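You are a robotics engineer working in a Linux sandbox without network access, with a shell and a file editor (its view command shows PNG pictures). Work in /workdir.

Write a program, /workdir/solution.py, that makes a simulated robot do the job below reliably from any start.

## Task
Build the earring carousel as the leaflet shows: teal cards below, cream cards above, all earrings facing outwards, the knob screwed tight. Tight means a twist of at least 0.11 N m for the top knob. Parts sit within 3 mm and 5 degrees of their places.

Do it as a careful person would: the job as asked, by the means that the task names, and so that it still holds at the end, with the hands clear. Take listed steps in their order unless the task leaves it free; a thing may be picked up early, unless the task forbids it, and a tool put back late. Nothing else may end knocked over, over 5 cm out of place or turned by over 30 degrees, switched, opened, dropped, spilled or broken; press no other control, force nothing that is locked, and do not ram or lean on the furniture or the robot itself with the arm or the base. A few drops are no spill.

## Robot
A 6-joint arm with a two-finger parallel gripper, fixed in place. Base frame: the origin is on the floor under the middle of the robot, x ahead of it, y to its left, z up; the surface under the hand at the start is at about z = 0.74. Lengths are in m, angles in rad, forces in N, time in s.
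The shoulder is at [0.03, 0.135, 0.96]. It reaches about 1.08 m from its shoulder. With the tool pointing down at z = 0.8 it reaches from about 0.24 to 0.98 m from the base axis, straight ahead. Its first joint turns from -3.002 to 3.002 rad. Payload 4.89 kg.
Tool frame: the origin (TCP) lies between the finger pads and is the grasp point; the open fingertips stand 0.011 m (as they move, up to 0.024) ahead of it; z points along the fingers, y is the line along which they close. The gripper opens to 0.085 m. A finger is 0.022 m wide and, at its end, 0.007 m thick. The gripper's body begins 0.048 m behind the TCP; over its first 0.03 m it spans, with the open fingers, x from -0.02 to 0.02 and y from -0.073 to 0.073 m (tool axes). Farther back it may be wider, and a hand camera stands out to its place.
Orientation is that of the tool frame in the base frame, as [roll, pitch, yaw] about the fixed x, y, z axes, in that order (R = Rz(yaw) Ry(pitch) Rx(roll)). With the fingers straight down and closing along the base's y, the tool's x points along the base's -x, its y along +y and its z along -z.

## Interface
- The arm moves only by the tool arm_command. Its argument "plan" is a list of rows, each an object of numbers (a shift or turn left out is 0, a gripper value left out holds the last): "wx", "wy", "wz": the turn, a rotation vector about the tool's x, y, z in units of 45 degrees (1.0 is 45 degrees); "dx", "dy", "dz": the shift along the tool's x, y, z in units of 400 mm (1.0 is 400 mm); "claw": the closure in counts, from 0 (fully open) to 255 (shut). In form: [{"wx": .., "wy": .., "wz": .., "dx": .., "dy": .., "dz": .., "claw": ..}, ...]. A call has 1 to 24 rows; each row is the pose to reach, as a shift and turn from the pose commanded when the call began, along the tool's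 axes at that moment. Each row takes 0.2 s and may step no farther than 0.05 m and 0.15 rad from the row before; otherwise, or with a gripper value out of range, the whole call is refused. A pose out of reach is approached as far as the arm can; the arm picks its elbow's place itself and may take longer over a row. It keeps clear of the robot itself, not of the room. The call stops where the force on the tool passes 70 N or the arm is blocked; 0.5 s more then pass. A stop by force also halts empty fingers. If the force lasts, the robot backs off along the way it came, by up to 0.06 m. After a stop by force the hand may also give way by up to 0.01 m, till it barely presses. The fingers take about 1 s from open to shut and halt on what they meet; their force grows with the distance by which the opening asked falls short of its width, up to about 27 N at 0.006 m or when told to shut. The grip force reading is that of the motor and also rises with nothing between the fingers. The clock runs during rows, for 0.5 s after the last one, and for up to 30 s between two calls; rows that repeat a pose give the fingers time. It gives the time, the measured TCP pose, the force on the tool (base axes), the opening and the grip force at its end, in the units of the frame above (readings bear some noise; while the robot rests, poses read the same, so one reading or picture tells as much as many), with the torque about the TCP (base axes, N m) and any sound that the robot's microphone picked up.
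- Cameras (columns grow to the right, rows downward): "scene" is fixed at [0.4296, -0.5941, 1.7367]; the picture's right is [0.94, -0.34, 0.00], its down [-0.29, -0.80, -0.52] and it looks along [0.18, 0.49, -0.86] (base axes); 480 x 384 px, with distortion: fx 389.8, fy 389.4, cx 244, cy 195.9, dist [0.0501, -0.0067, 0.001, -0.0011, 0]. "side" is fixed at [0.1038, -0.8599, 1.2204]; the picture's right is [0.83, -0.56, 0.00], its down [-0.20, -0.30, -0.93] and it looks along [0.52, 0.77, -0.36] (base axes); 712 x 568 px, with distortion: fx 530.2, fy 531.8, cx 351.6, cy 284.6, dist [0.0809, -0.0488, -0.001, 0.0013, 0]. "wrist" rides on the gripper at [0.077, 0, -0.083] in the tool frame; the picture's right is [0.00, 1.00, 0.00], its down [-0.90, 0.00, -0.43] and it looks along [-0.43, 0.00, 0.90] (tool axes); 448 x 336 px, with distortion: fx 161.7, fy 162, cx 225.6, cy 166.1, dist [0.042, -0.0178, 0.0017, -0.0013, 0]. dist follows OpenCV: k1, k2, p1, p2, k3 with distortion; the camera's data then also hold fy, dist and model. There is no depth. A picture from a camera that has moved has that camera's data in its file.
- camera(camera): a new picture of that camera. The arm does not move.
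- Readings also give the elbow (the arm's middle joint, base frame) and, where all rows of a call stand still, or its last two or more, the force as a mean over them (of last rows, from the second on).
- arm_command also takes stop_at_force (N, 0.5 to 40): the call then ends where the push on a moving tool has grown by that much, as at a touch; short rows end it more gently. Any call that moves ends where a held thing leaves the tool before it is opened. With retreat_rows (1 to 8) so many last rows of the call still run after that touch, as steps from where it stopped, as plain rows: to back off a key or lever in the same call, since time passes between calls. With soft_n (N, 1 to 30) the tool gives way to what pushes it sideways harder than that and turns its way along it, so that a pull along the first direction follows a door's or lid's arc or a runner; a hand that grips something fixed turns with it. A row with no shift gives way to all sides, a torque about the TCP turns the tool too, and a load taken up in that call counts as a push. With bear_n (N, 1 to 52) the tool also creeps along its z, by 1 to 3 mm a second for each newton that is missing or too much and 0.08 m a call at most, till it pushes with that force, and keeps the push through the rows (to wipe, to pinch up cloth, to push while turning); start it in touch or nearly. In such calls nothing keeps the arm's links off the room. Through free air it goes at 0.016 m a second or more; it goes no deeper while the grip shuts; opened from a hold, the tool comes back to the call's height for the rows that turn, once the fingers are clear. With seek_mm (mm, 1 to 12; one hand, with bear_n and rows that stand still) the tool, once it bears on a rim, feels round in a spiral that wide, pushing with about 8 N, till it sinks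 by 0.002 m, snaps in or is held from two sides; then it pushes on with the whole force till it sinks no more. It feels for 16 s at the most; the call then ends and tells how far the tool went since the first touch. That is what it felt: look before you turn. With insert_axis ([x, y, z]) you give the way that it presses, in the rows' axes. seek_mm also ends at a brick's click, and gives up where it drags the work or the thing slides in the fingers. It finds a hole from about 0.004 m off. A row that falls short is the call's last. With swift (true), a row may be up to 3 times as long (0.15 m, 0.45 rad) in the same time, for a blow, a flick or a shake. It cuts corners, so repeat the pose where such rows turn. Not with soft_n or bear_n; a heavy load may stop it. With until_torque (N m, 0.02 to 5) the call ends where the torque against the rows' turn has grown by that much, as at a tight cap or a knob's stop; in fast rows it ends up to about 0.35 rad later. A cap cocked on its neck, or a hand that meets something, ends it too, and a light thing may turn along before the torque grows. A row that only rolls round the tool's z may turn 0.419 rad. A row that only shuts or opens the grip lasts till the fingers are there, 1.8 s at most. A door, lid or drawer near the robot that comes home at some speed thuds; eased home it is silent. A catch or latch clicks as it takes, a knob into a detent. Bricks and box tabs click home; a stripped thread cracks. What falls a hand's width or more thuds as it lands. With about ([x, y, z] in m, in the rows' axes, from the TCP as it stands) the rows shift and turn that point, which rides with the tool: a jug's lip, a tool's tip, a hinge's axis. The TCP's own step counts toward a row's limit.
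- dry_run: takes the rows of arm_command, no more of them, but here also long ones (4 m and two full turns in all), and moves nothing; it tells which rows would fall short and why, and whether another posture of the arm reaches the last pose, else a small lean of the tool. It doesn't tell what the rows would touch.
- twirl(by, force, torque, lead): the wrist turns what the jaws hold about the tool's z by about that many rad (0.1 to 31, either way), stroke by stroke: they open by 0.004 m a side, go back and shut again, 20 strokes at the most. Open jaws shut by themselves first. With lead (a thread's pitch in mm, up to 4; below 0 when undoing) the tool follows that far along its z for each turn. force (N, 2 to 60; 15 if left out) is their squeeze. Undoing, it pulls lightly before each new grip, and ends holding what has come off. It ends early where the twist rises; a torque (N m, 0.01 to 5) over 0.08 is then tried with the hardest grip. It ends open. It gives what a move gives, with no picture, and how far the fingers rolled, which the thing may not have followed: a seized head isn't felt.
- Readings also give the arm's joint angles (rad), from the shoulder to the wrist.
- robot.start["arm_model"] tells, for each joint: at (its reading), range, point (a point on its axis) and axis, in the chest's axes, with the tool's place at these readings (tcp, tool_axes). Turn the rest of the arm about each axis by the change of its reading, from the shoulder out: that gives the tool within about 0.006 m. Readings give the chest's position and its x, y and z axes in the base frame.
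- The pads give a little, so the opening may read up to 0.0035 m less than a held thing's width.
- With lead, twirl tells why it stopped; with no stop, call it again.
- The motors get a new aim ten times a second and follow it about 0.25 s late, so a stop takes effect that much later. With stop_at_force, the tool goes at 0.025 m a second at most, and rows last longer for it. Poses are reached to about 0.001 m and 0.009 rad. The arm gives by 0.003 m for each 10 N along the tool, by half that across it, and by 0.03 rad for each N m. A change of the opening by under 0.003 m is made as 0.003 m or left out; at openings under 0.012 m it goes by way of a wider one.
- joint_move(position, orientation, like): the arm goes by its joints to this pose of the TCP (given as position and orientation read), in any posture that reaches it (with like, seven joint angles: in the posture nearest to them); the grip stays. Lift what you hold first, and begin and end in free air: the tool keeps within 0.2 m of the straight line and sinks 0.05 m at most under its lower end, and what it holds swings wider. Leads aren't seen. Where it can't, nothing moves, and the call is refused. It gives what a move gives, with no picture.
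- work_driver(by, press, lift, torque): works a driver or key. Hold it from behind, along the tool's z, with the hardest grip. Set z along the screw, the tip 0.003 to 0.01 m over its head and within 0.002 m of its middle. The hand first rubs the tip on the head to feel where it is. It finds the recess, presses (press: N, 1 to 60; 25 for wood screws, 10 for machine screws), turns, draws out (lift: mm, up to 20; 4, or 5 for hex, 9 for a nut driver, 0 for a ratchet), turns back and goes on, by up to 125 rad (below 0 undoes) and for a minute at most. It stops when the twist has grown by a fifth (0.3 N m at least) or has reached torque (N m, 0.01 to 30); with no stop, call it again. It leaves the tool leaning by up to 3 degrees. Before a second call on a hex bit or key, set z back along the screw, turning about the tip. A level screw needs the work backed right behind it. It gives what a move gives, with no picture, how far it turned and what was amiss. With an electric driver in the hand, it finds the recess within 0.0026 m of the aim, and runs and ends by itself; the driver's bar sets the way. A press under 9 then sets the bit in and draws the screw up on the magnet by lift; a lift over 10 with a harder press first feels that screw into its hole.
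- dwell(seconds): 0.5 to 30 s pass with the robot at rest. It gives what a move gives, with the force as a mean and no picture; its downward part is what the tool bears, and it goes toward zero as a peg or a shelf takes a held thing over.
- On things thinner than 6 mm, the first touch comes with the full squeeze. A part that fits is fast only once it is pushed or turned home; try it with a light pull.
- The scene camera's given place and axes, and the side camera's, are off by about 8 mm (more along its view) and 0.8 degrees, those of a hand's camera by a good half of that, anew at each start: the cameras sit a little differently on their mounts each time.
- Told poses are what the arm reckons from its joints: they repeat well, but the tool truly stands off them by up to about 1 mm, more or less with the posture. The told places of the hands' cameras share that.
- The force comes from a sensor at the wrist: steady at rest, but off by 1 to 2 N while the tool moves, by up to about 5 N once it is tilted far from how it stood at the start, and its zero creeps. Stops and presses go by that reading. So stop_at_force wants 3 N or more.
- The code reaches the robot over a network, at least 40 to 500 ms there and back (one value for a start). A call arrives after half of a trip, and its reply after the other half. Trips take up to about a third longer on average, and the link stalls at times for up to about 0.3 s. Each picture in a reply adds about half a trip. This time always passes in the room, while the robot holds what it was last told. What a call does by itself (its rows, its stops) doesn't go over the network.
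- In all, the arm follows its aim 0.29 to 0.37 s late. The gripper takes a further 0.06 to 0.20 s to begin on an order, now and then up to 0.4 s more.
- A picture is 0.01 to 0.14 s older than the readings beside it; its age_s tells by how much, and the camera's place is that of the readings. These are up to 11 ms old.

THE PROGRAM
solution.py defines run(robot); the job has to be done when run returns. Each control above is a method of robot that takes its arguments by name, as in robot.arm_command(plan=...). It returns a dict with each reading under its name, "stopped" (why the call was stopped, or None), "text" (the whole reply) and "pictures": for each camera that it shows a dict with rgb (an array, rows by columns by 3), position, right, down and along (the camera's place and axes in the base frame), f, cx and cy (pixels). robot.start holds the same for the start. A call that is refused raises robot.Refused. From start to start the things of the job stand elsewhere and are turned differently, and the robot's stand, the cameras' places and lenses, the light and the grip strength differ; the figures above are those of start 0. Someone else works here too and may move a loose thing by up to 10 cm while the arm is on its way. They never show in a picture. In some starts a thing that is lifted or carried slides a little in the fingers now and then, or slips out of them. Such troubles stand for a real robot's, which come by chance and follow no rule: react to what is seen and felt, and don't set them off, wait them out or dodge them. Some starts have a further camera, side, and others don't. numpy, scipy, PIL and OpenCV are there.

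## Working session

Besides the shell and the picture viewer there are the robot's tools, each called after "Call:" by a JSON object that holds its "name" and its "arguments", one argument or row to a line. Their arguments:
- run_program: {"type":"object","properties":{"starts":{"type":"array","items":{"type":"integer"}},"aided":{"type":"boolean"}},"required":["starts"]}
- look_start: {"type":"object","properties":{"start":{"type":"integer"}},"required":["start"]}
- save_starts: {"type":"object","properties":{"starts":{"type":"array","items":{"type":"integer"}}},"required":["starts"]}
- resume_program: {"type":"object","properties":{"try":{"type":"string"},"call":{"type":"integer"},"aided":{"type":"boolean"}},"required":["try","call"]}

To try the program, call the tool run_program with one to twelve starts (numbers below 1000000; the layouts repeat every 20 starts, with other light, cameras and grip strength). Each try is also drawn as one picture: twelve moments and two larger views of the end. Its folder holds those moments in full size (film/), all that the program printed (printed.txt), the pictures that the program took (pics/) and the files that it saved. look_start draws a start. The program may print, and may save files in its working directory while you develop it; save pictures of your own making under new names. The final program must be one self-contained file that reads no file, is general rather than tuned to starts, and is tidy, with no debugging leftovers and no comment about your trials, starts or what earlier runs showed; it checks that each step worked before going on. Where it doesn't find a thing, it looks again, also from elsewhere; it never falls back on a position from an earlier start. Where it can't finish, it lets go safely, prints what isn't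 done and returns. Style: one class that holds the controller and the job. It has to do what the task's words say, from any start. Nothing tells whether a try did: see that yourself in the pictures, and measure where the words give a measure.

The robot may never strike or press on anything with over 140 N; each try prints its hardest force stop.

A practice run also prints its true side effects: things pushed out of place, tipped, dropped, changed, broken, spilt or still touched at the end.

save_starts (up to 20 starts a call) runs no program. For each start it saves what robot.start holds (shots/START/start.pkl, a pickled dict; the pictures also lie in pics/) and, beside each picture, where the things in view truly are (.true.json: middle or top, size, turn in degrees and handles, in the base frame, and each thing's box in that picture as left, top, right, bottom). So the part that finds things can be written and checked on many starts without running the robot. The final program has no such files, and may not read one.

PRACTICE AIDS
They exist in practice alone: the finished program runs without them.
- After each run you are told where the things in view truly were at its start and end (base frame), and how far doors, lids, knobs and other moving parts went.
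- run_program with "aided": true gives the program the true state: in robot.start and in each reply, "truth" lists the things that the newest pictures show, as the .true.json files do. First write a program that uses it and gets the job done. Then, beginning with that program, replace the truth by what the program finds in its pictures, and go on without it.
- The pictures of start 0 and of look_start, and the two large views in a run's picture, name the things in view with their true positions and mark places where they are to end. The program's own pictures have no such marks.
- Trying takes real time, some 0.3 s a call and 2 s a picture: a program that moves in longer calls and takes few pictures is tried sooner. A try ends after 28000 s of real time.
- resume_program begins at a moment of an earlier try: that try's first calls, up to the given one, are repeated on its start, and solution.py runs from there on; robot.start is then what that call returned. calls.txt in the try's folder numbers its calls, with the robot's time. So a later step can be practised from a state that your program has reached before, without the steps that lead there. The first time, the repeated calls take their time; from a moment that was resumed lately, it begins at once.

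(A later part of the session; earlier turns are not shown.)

Call:
{"name": "run_program", "arguments": {
  "starts": [1003,1004,1005,1006,1007,1008,1009,1010,1011,1012,1013,1014]
}}

```text
start 1003: the program ran to its end; ended at 991 s after 464 calls; force stops 0; side effects: none; picture: runs/079_start1003/film.png
truly, at the start (base frame, m): carousel foot middle [0.628, -0.001, 0.842], turned -95.0 degrees; bearing ring middle [0.637, 0.35, 0.745], turned 12.0 degrees; spacer tube middle [0.492, 0.218, 0.767], turned 173.0 degrees; large tier middle [0.62, 0.18, 0.76], turned -84.0 degrees; earring card middle [0.758, 0.251, 0.782], turned -85.0 degrees; earring card middle [0.777, 0.048, 0.782], turned -85.0 degrees; earring card middle [0.693, -0.202, 0.782], turned -80.0 degrees; earring card middle [0.704, -0.269, 0.782], turned -80.0 degrees; small tier middle [0.485, -0.2, 0.775], turned 87.0 degrees; earring card middle [0.765, 0.184, 0.782], turned -85.0 degrees; earring card middle [0.783, -0.019, 0.782], turned -85.0 degrees; earring card middle [0.681, -0.135, 0.782], turned -80.0 degrees; earring card middle [0.727, -0.403, 0.782], turned -80.0 degrees; top knob middle [0.539, -0.379, 0.749], turned -95.0 degrees
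truly, at the end (base frame, m): carousel foot middle [0.628, -0.001, 0.842], turned -95.0 degrees; bearing ring middle [0.628, -0.001, 0.761], turned 31.0 degrees; spacer tube middle [0.628, -0.001, 0.834], turned 175.0 degrees; large tier middle [0.628, -0.001, 0.786], turned -89.0 degrees; earring card middle [0.567, -0.002, 0.806], turned -89.0 degrees; earring card middle [0.689, 0.0, 0.806], turned 91.0 degrees; earring card middle [0.628, 0.06, 0.806], turned -179.0 degrees; earring card middle [0.628, -0.061, 0.806], turned 1.0 degrees; small tier middle [0.628, -0.001, 0.896], turned 90.0 degrees; earring card middle [0.628, -0.044, 0.901], turned 0.0 degrees; earring card middle [0.627, 0.04, 0.901], turned -180.0 degrees; earring card middle [0.67, -0.002, 0.901], turned 90.0 degrees; earring card middle [0.585, -0.002, 0.901], turned -90.0 degrees; top knob middle [0.628, -0.001, 0.941], turned -88.0 degrees; card rack middle [0.706, -0.269, 0.751], turned -80.0 degrees; earring card middle [0.77, 0.116, 0.782], turned -85.0 degrees
The carousel is built.

start 1004: the program ran to its end; ended at 1115 s after 452 calls; force stops 0; side effects: none; picture: runs/079_start1004/film.png
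truly, at the start (base frame, m): carousel foot middle [0.591, -0.166, 0.842], turned -94.0 degrees; bearing ring middle [0.609, 0.195, 0.745], turned 50.0 degrees; spacer tube middle [0.55, 0.229, 0.767], turned -92.0 degrees; large tier middle [0.591, 0.057, 0.76], turned 89.0 degrees; earring card middle [0.754, 0.245, 0.782], turned -78.0 degrees; earring card middle [0.797, 0.046, 0.782], turned -78.0 degrees; earring card middle [0.752, -0.28, 0.782], turned -86.0 degrees; earring card middle [0.756, -0.348, 0.782], turned -86.0 degrees; small tier middle [0.54, -0.413, 0.775], turned 1.0 degrees; earring card middle [0.768, 0.179, 0.782], turned -78.0 degrees; earring card middle [0.811, -0.021, 0.782], turned -78.0 degrees; earring card middle [0.747, -0.213, 0.782], turned -86.0 degrees; earring card middle [0.766, -0.484, 0.782], turned -86.0 degrees; top knob middle [0.743, -0.62, 0.749], turned 9.0 degrees; earring card middle [0.761, -0.416, 0.782], turned -86.0 degrees; card rack middle [0.758, -0.348, 0.751], turned -86.0 degrees
truly, at the end (base frame, m): carousel foot middle [0.591, -0.166, 0.842], turned -94.0 degrees; bearing ring middle [0.591, -0.166, 0.761], turned 98.0 degrees; spacer tube middle [0.591, -0.166, 0.834], turned -88.0 degrees; large tier middle [0.591, -0.166, 0.786], turned 70.0 degrees; earring card middle [0.612, -0.109, 0.806], turned 160.0 degrees; earring card middle [0.57, -0.222, 0.806], turned -20.0 degrees; earring card middle [0.648, -0.186, 0.806], turned 70.0 degrees; earring card middle [0.534, -0.144, 0.806], turned -110.0 degrees; small tier middle [0.591, -0.166, 0.896], turned -20.0 degrees; earring card middle [0.606, -0.126, 0.901], turned 160.0 degrees; earring card middle [0.577, -0.206, 0.901], turned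 -20.0 degrees; earring card middle [0.631, -0.18, 0.901], turned 70.0 degrees; earring card middle [0.551, -0.152, 0.901], turned -110.0 degrees; top knob middle [0.591, -0.166, 0.941], turned 16.0 degrees; card rack middle [0.759, -0.348, 0.751], turned -86.0 degrees; earring card middle [0.761, -0.416, 0.782], turned -86.0 degrees
The carousel is built.

start 1005: the program ran to its end; ended at 1057 s after 417 calls; force stops 0; side effects: none; picture: runs/079_start1005/film.png
truly, at the start (base frame, m): carousel foot middle [0.632, -0.101, 0.842], turned 21.0 degrees; bearing ring middle [1.007, 0.184, 0.745], turned -172.0 degrees; spacer tube middle [0.677, 0.358, 0.767], turned -74.0 degrees; large tier middle [0.575, 0.157, 0.76], turned -152.0 degrees; earring card middle [0.819, 0.391, 0.782], turned -79.0 degrees; earring card middle [0.857, 0.191, 0.782], turned -79.0 degrees; earring card middle [0.847, -0.142, 0.782], turned -95.0 degrees; earring card middle [0.841, -0.209, 0.782], turned -95.0 degrees; small tier middle [0.635, -0.289, 0.775], turned -122.0 degrees; earring card middle [0.831, 0.324, 0.782], turned -79.0 degrees; earring card middle [0.87, 0.124, 0.782], turned -79.0 degrees; earring card middle [0.853, -0.074, 0.782], turned -95.0 degrees; earring card middle [0.83, -0.345, 0.782], turned -95.0 degrees; top knob middle [0.751, -0.44, 0.749], turned 165.0 degrees; earring card middle [0.844, 0.258, 0.782], turned -79.0 degrees
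truly, at the end (base frame, m): carousel foot middle [0.632, -0.101, 0.842], turned 21.0 degrees; bearing ring middle [0.633, -0.101, 0.761], turned -173.0 degrees; spacer tube middle [0.632, -0.101, 0.834], turned -91.0 degrees; large tier middle [0.632, -0.101, 0.786], turned -158.0 degrees; earring card middle [0.688, -0.079, 0.806], turned 112.0 degrees; earring card middle [0.576, -0.125, 0.806], turned -68.0 degrees; earring card middle [0.609, -0.045, 0.806], turned -158.0 degrees; earring card middle [0.655, -0.157, 0.806], turned 22.0 degrees; small tier middle [0.632, -0.101, 0.896], turned -158.0 degrees; earring card middle [0.615, -0.062, 0.901], turned -158.0 degrees; earring card middle [0.648, -0.141, 0.901], turned 22.0 degrees; earring card middle [0.672, -0.086, 0.901], turned 112.0 degrees; earring card middle [0.593, -0.118, 0.901], turned -68.0 degrees; top knob middle [0.632, -0.101, 0.941], turned 171.0 degrees; earring card middle [0.836, -0.277, 0.782], turned -95.0 degrees; card rack middle [0.843, -0.21, 0.751], turned -95.0 degrees
The carousel is built.

start 1006: the program ran to its end; ended at 1122 s after 412 calls; force stops 0; side effects: none; picture: runs/079_start1006/film.png
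truly, at the start (base frame, m): carousel foot middle [0.585, -0.198, 0.842], turned -90.0 degrees; bearing ring middle [0.86, -0.101, 0.745], turned -102.0 degrees; spacer tube middle [0.666, -0.052, 0.767], turned -161.0 degrees; large tier middle [0.518, -0.015, 0.76], turned -93.0 degrees; earring card middle [0.724, 0.147, 0.782], turned -84.0 degrees; earring card middle [0.747, -0.056, 0.782], turned -84.0 degrees; earring card middle [0.727, -0.364, 0.782], turned -90.0 degrees; earring card middle [0.727, -0.432, 0.782], turned -90.0 degrees; small tier middle [0.619, -0.365, 0.775], turned -176.0 degrees; earring card middle [0.731, 0.079, 0.782], turned -84.0 degrees; earring card middle [0.754, -0.123, 0.782], turned -84.0 degrees; earring card middle [0.728, -0.296, 0.782], turned -90.0 degrees; earring card middle [0.727, -0.568, 0.782], turned -90.0 degrees; top knob middle [0.433, -0.296, 0.749], turned 113.0 degrees
truly, at the end (base frame, m): carousel foot middle [0.585, -0.198, 0.842], turned -90.0 degrees; bearing ring middle [0.585, -0.197, 0.761], turned -104.0 degrees; spacer tube middle [0.585, -0.198, 0.834], turned -160.0 degrees; large tier middle [0.585, -0.197, 0.786], turned -92.0 degrees; earring card middle [0.588, -0.137, 0.806], turned 178.0 degrees; earring card middle [0.583, -0.258, 0.806], turned -2.0 degrees; earring card middle [0.646, -0.201, 0.806], turned 88.0 degrees; earring card middle [0.524, -0.194, 0.806], turned -92.0 degrees; small tier middle [0.585, -0.198, 0.896], turned 177.0 degrees; earring card middle [0.625, -0.2, 0.901], turned 87.0 degrees; earring card middle [0.583, -0.238, 0.901], turned -3.0 degrees; earring card middle [0.587, -0.156, 0.901], turned 177.0 degrees; earring card middle [0.542, -0.196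, 0.901], turned -93.0 degrees; top knob middle [0.585, -0.198, 0.941], turned 115.0 degrees; earring card middle [0.739, 0.012, 0.782], turned -84.0 degrees; card rack middle [0.741, 0.012, 0.751], turned -84.0 degrees
The carousel is built.

start 1007: the program ran to its end; ended at 1089 s after 445 calls; force stops 0; side effects: none; picture: runs/079_start1007/film.png
truly, at the start (base frame, m): carousel foot middle [0.448, -0.451, 0.842], turned -22.0 degrees; bearing ring middle [0.634, -0.566, 0.745], turned -15.0 degrees; spacer tube middle [0.526, -0.125, 0.767], turned 50.0 degrees; large tier middle [0.599, -0.327, 0.76], turned 135.0 degrees; earring card middle [0.909, -0.282, 0.782], turned -137.0 degrees; earring card middle [0.759, -0.42, 0.782], turned -137.0 degrees; earring card middle [0.375, -0.733, 0.782], turned -136.0 degrees; earring card middle [0.326, -0.78, 0.782], turned -136.0 degrees; small tier middle [0.242, -0.567, 0.775], turned -41.0 degrees; earring card middle [0.859, -0.328, 0.782], turned -137.0 degrees; earring card middle [0.709, -0.466, 0.782], turned -137.0 degrees; earring card middle [0.424, -0.685, 0.782], turned -136.0 degrees; earring card middle [0.229, -0.875, 0.782], turned -136.0 degrees; top knob middle [0.234, -0.961, 0.749], turned -102.0 degrees; earring card middle [0.278, -0.828, 0.782], turned -136.0 degrees
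truly, at the end (base frame, m): carousel foot middle [0.448, -0.451, 0.842], turned -22.0 degrees; bearing ring middle [0.448, -0.451, 0.761], turned -42.0 degrees; spacer tube middle [0.448, -0.451, 0.834], turned 45.0 degrees; large tier middle [0.448, -0.451, 0.786], turned 135.0 degrees; earring card middle [0.405, -0.409, 0.806], turned -135.0 degrees; earring card middle [0.491, -0.409, 0.806], turned 135.0 degrees; earring card middle [0.49, -0.495, 0.806], turned 45.0 degrees; earring card middle [0.405, -0.493, 0.806], turned -45.0 degrees; small tier middle [0.448, -0.451, 0.896], turned -45.0 degrees; earring card middle [0.418, -0.421, 0.901], turned -135.0 degrees; earring card middle [0.479, -0.421, 0.901], turned 135.0 degrees; earring card middle [0.478, -0.481, 0.901], turned 45.0 degrees; earring card middle [0.418, -0.481, 0.901], turned -45.0 degrees; top knob middle [0.448, -0.451, 0.941], turned 120.0 degrees; earring card middle [0.809, -0.374, 0.782], turned -137.0 degrees; card rack middle [0.81, -0.375, 0.751], turned -137.0 degrees
The carousel is built.

start 1008: the program ran to its end; ended at 941 s after 436 calls; force stops 0; side effects: none; picture: runs/079_start1008/film.png
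truly, at the start (base frame, m): carousel foot middle [0.64, -0.178, 0.842], turned 119.0 degrees; bearing ring middle [0.758, 0.367, 0.745], turned 171.0 degrees; spacer tube middle [0.776, 0.04, 0.767], turned -51.0 degrees; large tier middle [0.646, 0.202, 0.76], turned 46.0 degrees; earring card middle [0.891, 0.217, 0.782], turned -97.0 degrees; earring card middle [0.864, 0.015, 0.782], turned -97.0 degrees; earring card middle [0.873, -0.331, 0.782], turned -104.0 degrees; earring card middle [0.857, -0.397, 0.782], turned -104.0 degrees; small tier middle [0.686, -0.381, 0.775], turned 51.0 degrees; earring card middle [0.882, 0.15, 0.782], turned -97.0 degrees; earring card middle [0.856, -0.053, 0.782], turned -97.0 degrees; earring card middle [0.889, -0.265, 0.782], turned -104.0 degrees; earring card middle [0.824, -0.529, 0.782], turned -104.0 degrees; top knob middle [0.793, -0.146, 0.749], turned -80.0 degrees
truly, at the end (base frame, m): carousel foot middle [0.64, -0.178, 0.842], turned 119.0 degrees; bearing ring middle [0.64, -0.178, 0.761], turned 158.0 degrees; spacer tube middle [0.639, -0.178, 0.834], turned -55.0 degrees; large tier middle [0.639, -0.178, 0.786], turned 48.0 degrees; earring card middle [0.68, -0.133, 0.806], turned 138.0 degrees; earring card middle [0.685, -0.218, 0.806], turned 48.0 degrees; earring card middle [0.599, -0.223, 0.806], turned -42.0 degrees; earring card middle [0.594, -0.138, 0.806], turned -132.0 degrees; small tier middle [0.64, -0.178, 0.896], turned 48.0 degrees; earring card middle [0.611, -0.21, 0.901], turned -42.0 degrees; earring card middle [0.671, -0.206, 0.901], turned 48.0 degrees; earring card middle [0.669, -0.147, 0.901], turned 138.0 degrees; earring card middle [0.607, -0.15, 0.901],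 turned -132.0 degrees; top knob middle [0.64, -0.178, 0.941], turned -95.0 degrees; card rack middle [0.86, -0.398, 0.751], turned -104.0 degrees; earring card middle [0.842, -0.463, 0.782], turned -104.0 degrees
The carousel is built.

start 1009: the program ran to its end; ended at 974 s after 407 calls; force stops 0; side effects: none; picture: runs/079_start1009/film.png
truly, at the start (base frame, m): carousel foot middle [0.607, -0.035, 0.842], turned -56.0 degrees; bearing ring middle [0.887, 0.292, 0.745], turned -19.0 degrees; spacer tube middle [0.562, 0.434, 0.767], turned -1.0 degrees; large tier middle [0.646, 0.164, 0.76], turned -97.0 degrees; earring card middle [0.893, 0.216, 0.782], turned -86.0 degrees; earring card middle [0.908, 0.013, 0.782], turned -86.0 degrees; earring card middle [0.766, -0.274, 0.782], turned -93.0 degrees; earring card middle [0.762, -0.342, 0.782], turned -93.0 degrees; small tier middle [0.613, -0.237, 0.775], turned -68.0 degrees; earring card middle [0.898, 0.149, 0.782], turned -86.0 degrees; earring card middle [0.913, -0.055, 0.782], turned -86.0 degrees; earring card middle [0.769, -0.206, 0.782], turned -93.0 degrees; earring card middle [0.756, -0.478, 0.782], turned -93.0 degrees; top knob middle [0.86, -0.406, 0.749], turned 13.0 degrees
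truly, at the end (base frame, m): carousel foot middle [0.607, -0.035, 0.842], turned -56.0 degrees; bearing ring middle [0.606, -0.035, 0.761], turned -23.0 degrees; spacer tube middle [0.606, -0.035, 0.834], turned 1.0 degrees; large tier middle [0.606, -0.036, 0.786], turned -111.0 degrees; earring card middle [0.551, -0.014, 0.806], turned -111.0 degrees; earring card middle [0.663, -0.057, 0.806], turned 69.0 degrees; earring card middle [0.585, -0.092, 0.806], turned -21.0 degrees; earring card middle [0.628, 0.021, 0.806], turned 159.0 degrees; small tier middle [0.606, -0.035, 0.896], turned -111.0 degrees; earring card middle [0.591, -0.075, 0.901], turned -21.0 degrees; earring card middle [0.566, -0.02, 0.901], turned -111.0 degrees; earring card middle [0.62, 0.002, 0.901], turned 159.0 degrees; earring card middle [0.646, -0.051, 0.901], turned 69.0 degrees; top knob middle [0.607, -0.035, 0.941], turned 13.0 degrees; earring card middle [0.903, 0.081, 0.782], turned -86.0 degrees; card rack middle [0.905, 0.081, 0.751], turned -86.0 degrees
The carousel is built.

start 1010: the program ran to its end; ended at 1040 s after 411 calls; force stops 0; side effects: none; picture: runs/079_start1010/film.png
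truly, at the start (base frame, m): carousel foot middle [0.607, 0.173, 0.842], turned -102.0 degrees; bearing ring middle [0.756, 0.241, 0.745], turned 83.0 degrees; spacer tube middle [0.913, 0.558, 0.767], turned -125.0 degrees; large tier middle [0.487, 0.422, 0.76], turned -96.0 degrees; earring card middle [0.735, 0.631, 0.782], turned -90.0 degrees; earring card middle [0.736, 0.427, 0.782], turned -90.0 degrees; earring card middle [0.773, 0.077, 0.782], turned -84.0 degrees; earring card middle [0.78, 0.009, 0.782], turned -84.0 degrees; small tier middle [0.641, -0.018, 0.775], turned -117.0 degrees; earring card middle [0.736, 0.563, 0.782], turned -90.0 degrees; earring card middle [0.736, 0.359, 0.782], turned -90.0 degrees; earring card middle [0.766, 0.144, 0.782], turned -84.0 degrees; earring card middle [0.793, -0.126, 0.782], turned -84.0 degrees; top knob middle [0.52, -0.115, 0.749], turned -161.0 degrees
truly, at the end (base frame, m): carousel foot middle [0.607, 0.173, 0.842], turned -102.0 degrees; bearing ring middle [0.607, 0.173, 0.761], turned 153.0 degrees; spacer tube middle [0.607, 0.173, 0.834], turned -95.0 degrees; large tier middle [0.606, 0.173, 0.786], turned -114.0 degrees; earring card middle [0.63, 0.229, 0.806], turned 156.0 degrees; earring card middle [0.551, 0.198, 0.806], turned -114.0 degrees; earring card middle [0.581, 0.118, 0.806], turned -24.0 degrees; earring card middle [0.662, 0.148, 0.806], turned 66.0 degrees; small tier middle [0.606, 0.173, 0.896], turned -114.0 degrees; earring card middle [0.568, 0.191, 0.901], turned -114.0 degrees; earring card middle [0.588, 0.135, 0.901], turned -24.0 degrees; earring card middle [0.623, 0.212, 0.901], turned 156.0 degrees; earring card middle [0.645, 0.156, 0.901], turned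 66.0 degrees; top knob middle [0.607, 0.173, 0.941], turned -161.0 degrees; card rack middle [0.782, 0.009, 0.751], turned -84.0 degrees; earring card middle [0.736, 0.495, 0.782], turned -90.0 degrees
The carousel is built.

start 1011: the program ran to its end; ended at 974 s after 402 calls; force stops 0; side effects: none; picture: runs/079_start1011/film.png
truly, at the start (base frame, m): carousel foot middle [0.532, -0.056, 0.842], turned 172.0 degrees; bearing ring middle [0.886, 0.09, 0.745], turned 169.0 degrees; spacer tube middle [0.885, 0.333, 0.767], turned 95.0 degrees; large tier middle [0.508, 0.149, 0.76], turned 127.0 degrees; earring card middle [0.717, 0.298, 0.782], turned -93.0 degrees; earring card middle [0.708, 0.094, 0.782], turned -93.0 degrees; earring card middle [0.692, -0.143, 0.782], turned -81.0 degrees; earring card middle [0.703, -0.21, 0.782], turned -81.0 degrees; small tier middle [0.493, -0.291, 0.775], turned 85.0 degrees; earring card middle [0.714, 0.23, 0.782], turned -93.0 degrees; earring card middle [0.705, 0.026, 0.782], turned -93.0 degrees; earring card middle [0.681, -0.076, 0.782], turned -81.0 degrees; earring card middle [0.725, -0.344, 0.782], turned -81.0 degrees; top knob middle [0.58, -0.431, 0.749], turned -57.0 degrees; earring card middle [0.711, 0.162, 0.782], turned -93.0 degrees; card rack middle [0.713, 0.162, 0.751], turned -93.0 degrees
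truly, at the end (base frame, m): carousel foot middle [0.532, -0.056, 0.842], turned 172.0 degrees; bearing ring middle [0.532, -0.056, 0.761], turned 114.0 degrees; spacer tube middle [0.532, -0.056, 0.834], turned 91.0 degrees; large tier middle [0.533, -0.056, 0.786], turned 114.0 degrees; earring card middle [0.588, -0.032, 0.806], turned 114.0 degrees; earring card middle [0.509, 0.0, 0.806], turned -156.0 degrees; earring card middle [0.556, -0.112, 0.806], turned 24.0 degrees; earring card middle [0.477, -0.08, 0.806], turned -66.0 degrees; small tier middle [0.533, -0.056, 0.896], turned 113.0 degrees; earring card middle [0.572, -0.041, 0.901], turned 113.0 degrees; earring card middle [0.494, -0.073, 0.901], turned -67.0 degrees; earring card middle [0.516, -0.017, 0.901], turned -157.0 degrees; earring card middle [0.549, -0.095, 0.901], turned 23.0 degrees; top knob middle [0.532, -0.056, 0.941], turned -46.0 degrees; card rack middle [0.705, -0.21, 0.751], turned -81.0 degrees; earring card middle [0.714, -0.277, 0.782], turned -81.0 degrees
The carousel is built.

start 1012: the program ran to its end; ended at 1874 s after 801 calls; force stops 0; side effects: none; picture: runs/079_start1012/film.png
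truly, at the start (base frame, m): carousel foot middle [0.655, -0.044, 0.842], turned -105.0 degrees; bearing ring middle [0.573, 0.361, 0.745], turned -157.0 degrees; spacer tube middle [0.649, 0.474, 0.767], turned 87.0 degrees; large tier middle [0.596, 0.182, 0.76], turned -155.0 degrees; earring card middle [0.847, 0.406, 0.782], turned -88.0 degrees; earring card middle [0.854, 0.202, 0.782], turned -88.0 degrees; earring card middle [0.798, -0.146, 0.782], turned -94.0 degrees; earring card middle [0.793, -0.214, 0.782], turned -94.0 degrees; small tier middle [0.424, -0.233, 0.775], turned 86.0 degrees; earring card middle [0.849, 0.338, 0.782], turned -88.0 degrees; earring card middle [0.857, 0.134, 0.782], turned -88.0 degrees; earring card middle [0.802, -0.078, 0.782], turned -94.0 degrees; earring card middle [0.784, -0.35, 0.782], turned -94.0 degrees; top knob middle [0.648, -0.364, 0.749], turned -147.0 degrees; earring card middle [0.789, -0.282, 0.782], turned -94.0 degrees; card rack middle [0.795, -0.214, 0.751], turned -94.0 degrees
truly, at the end (base frame, m): carousel foot middle [0.655, -0.044, 0.842], turned -105.0 degrees; bearing ring middle [0.656, -0.044, 0.761], turned -157.0 degrees; spacer tube middle [0.656, -0.044, 0.834], turned 60.0 degrees; large tier middle [0.656, -0.045, 0.786], turned -159.0 degrees; earring card middle [0.635, 0.012, 0.806], turned -159.0 degrees; earring card middle [0.599, -0.067, 0.806], turned -69.0 degrees; earring card middle [0.677, -0.1, 0.806], turned 21.0 degrees; earring card middle [0.713, -0.023, 0.806], turned 111.0 degrees; small tier middle [0.655, -0.045, 0.896], turned 112.0 degrees; earring card middle [0.64, -0.005, 0.901], turned -158.0 degrees; earring card middle [0.615, -0.06, 0.901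], turned -68.0 degrees; earring card middle [0.694, -0.029, 0.901], turned 112.0 degrees; earring card middle [0.672, -0.084, 0.901], turned 22.0 degrees; top knob middle [0.655, -0.044, 0.941], turned -177.0 degrees; earring card middle [0.788, -0.282, 0.782], turned -94.0 degrees; card rack middle [0.795, -0.214, 0.751], turned -94.0 degrees
Setback at cream card 4: the foot is nowhere to be seen.
Setback at the last check of the teal cards: the teal card is not seen in its place.
Setback at the last check of the teal cards: the small tier is in the way.
Setback at the last check of the teal cards: the small tier is in the way.
Setback at the last check of the teal cards: the small tier is in the way.
Setback at the last check of the teal cards: the small tier is in the way.
Setback at the last check of the teal cards: the small tier is in the way.
Setback at the last check of the teal cards: the small tier is in the way.
Setback at the last check of the teal cards: the small tier is in the way.
Not done: the last check of the teal cards

start 1013: the program ran to its end; ended at 952 s after 396 calls; force stops 0; side effects: none; picture: runs/079_start1013/film.png
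truly, at the start (base frame, m): carousel foot middle [0.636, -0.115, 0.842], turned 17.0 degrees; bearing ring middle [0.883, 0.186, 0.745], turned -119.0 degrees; spacer tube middle [0.907, -0.067, 0.767], turned -18.0 degrees; large tier middle [0.611, 0.109, 0.76], turned -112.0 degrees; earring card middle [0.78, 0.196, 0.782], turned -83.0 degrees; earring card middle [0.805, -0.007, 0.782], turned -83.0 degrees; earring card middle [0.839, -0.29, 0.782], turned -92.0 degrees; earring card middle [0.836, -0.358, 0.782], turned -92.0 degrees; small tier middle [0.669, -0.335, 0.775], turned 168.0 degrees; earring card middle [0.788, 0.128, 0.782], turned -83.0 degrees; earring card middle [0.814, -0.074, 0.782], turned -83.0 degrees; earring card middle [0.842, -0.222, 0.782], turned -92.0 degrees; earring card middle [0.83, -0.494, 0.782], turned -92.0 degrees; top knob middle [0.629, -0.454, 0.749], turned 80.0 degrees
truly, at the end (base frame, m): carousel foot middle [0.636, -0.115, 0.842], turned 17.0 degrees; bearing ring middle [0.637, -0.115, 0.761], turned -133.0 degrees; spacer tube middle [0.637, -0.115, 0.834], turned -20.0 degrees; large tier middle [0.637, -0.115, 0.786], turned -134.0 degrees; earring card middle [0.679, -0.072, 0.806], turned 136.0 degrees; earring card middle [0.594, -0.073, 0.806], turned -134.0 degrees; earring card middle [0.68, -0.157, 0.806], turned 46.0 degrees; earring card middle [0.595, -0.159, 0.806], turned -44.0 degrees; small tier middle [0.636, -0.115, 0.896], turned 137.0 degrees; earring card middle [0.666, -0.084, 0.901], turned 137.0 degrees; earring card middle [0.668, -0.144, 0.901], turned 47.0 degrees; earring card middle [0.606, -0.086, 0.901], turned -133.0 degrees; earring card middle [0.607, -0.146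, 0.901], turned -43.0 degrees; top knob middle [0.636, -0.115, 0.941], turned 48.0 degrees; card rack middle [0.837, -0.358, 0.751], turned -92.0 degrees; earring card middle [0.797, 0.061, 0.782], turned -83.0 degrees
The carousel is built.

start 1014: the program ran to its end; ended at 1027 s after 470 calls; force stops 0; side effects: none; picture: runs/079_start1014/film.png
truly, at the start (base frame, m): carousel foot middle [0.649, -0.251, 0.842], turned 170.0 degrees; bearing ring middle [0.57, 0.277, 0.745], turned 94.0 degrees; spacer tube middle [0.759, 0.253, 0.767], turned 179.0 degrees; large tier middle [0.556, -0.02, 0.76], turned 169.0 degrees; earring card middle [0.856, 0.143, 0.782], turned -99.0 degrees; earring card middle [0.826, -0.059, 0.782], turned -99.0 degrees; earring card middle [0.802, -0.364, 0.782], turned -90.0 degrees; earring card middle [0.801, -0.432, 0.782], turned -90.0 degrees; small tier middle [0.577, -0.514, 0.775], turned 179.0 degrees; earring card middle [0.846, 0.075, 0.782], turned -99.0 degrees; earring card middle [0.816, -0.126, 0.782], turned -99.0 degrees; earring card middle [0.802, -0.296, 0.782], turned -90.0 degrees; earring card middle [0.801, -0.568, 0.782], turned -90.0 degrees; top knob middle [0.79, -0.643, 0.749], turned -22.0 degrees; earring card middle [0.836, 0.008, 0.782], turned -99.0 degrees; card rack middle [0.838, 0.008, 0.751], turned -99.0 degrees
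truly, at the end (base frame, m): carousel foot middle [0.649, -0.251, 0.842], turned 170.0 degrees; bearing ring middle [0.65, -0.251, 0.761], turned 92.0 degrees; spacer tube middle [0.649, -0.252, 0.834], turned 177.0 degrees; large tier middle [0.649, -0.251, 0.786], turned 160.0 degrees; earring card middle [0.669, -0.194, 0.806], turned 160.0 degrees; earring card middle [0.706, -0.272, 0.806], turned 70.0 degrees; earring card middle [0.627, -0.308, 0.806], turned -20.0 degrees; earring card middle [0.592, -0.23, 0.806], turned -110.0 degrees; small tier middle [0.649, -0.251, 0.896], turned 160.0 degrees; earring card middle [0.634, -0.291, 0.901], turned -20.0 degrees; earring card middle [0.687, -0.265, 0.901], turned 70.0 degrees; earring card middle [0.665, -0.212, 0.901], turned 160.0 degrees; earring card middle [0.609, -0.237, 0.901], turned -110.0 degrees; top knob middle [0.649, -0.251, 0.941], turned -15.0 degrees; card rack middle [0.803, -0.432, 0.751], turned -90.0 degrees; earring card middle [0.836, 0.008, 0.782], turned -98.0 degrees
Setback at teal card 3: the arm stopped in row 4: the held thing left the tool; the commanded pose is now the measured one.
The carousel is built.
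```

```bash
cd /workdir && cmp solution.py final.py && wc -l solution.py && ls runs | tail -20 && cat runs/079_start1012/printed.txt && ls runs/079_start1012 && cat mont.py
```

```text
2102 solution.py
077_start216
077_start217
077_start218
077_start219
077_start220
077_start221
077_start222
078_start221
079_start1003
079_start1004
079_start1005
079_start1006
079_start1007
079_start1008
079_start1009
079_start1010
079_start1011
079_start1012
079_start1013
079_start1014
Setback at cream card 4: the foot is nowhere to be seen.
Setback at the last check of the teal cards: the teal card is not seen in its place.
Setback at the last check of the teal cards: the small tier is in the way.
Setback at the last check of the teal cards: the small tier is in the way.
Setback at the last check of the teal cards: the small tier is in the way.
Setback at the last check of the teal cards: the small tier is in the way.
Setback at the last check of the teal cards: the small tier is in the way.
Setback at the last check of the teal cards: the small tier is in the way.
Setback at the last check of the teal cards: the small tier is in the way.
Not done: the last check of the teal cards
calls.txt
film
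film.png
pics
printed.txt
solution.py
import sys,glob,numpy as np
from PIL import Image,ImageDraw
runs=sys.argv[2:]; rows=[]
for r in runs:
    P=sorted(glob.glob(f'runs/{r}/pics/*wrist.png'))[-4:]
    ims=[Image.open(p).convert('RGB').crop((150,55,300,235)).resize((200,240),Image.LANCZOS) for p in P]
    ImageDraw.Draw(ims[0]).text((2,2),r[-3:],fill='red')
    rows.append(np.hstack(ims))
h=(len(rows)+1)//2
rows+= [np.zeros_like(rows[0])]*(2*h-len(rows))
Image.fromarray(np.hstack([np.vstack(rows[:h]),np.vstack(rows[h:])])).save(sys.argv[1])
```

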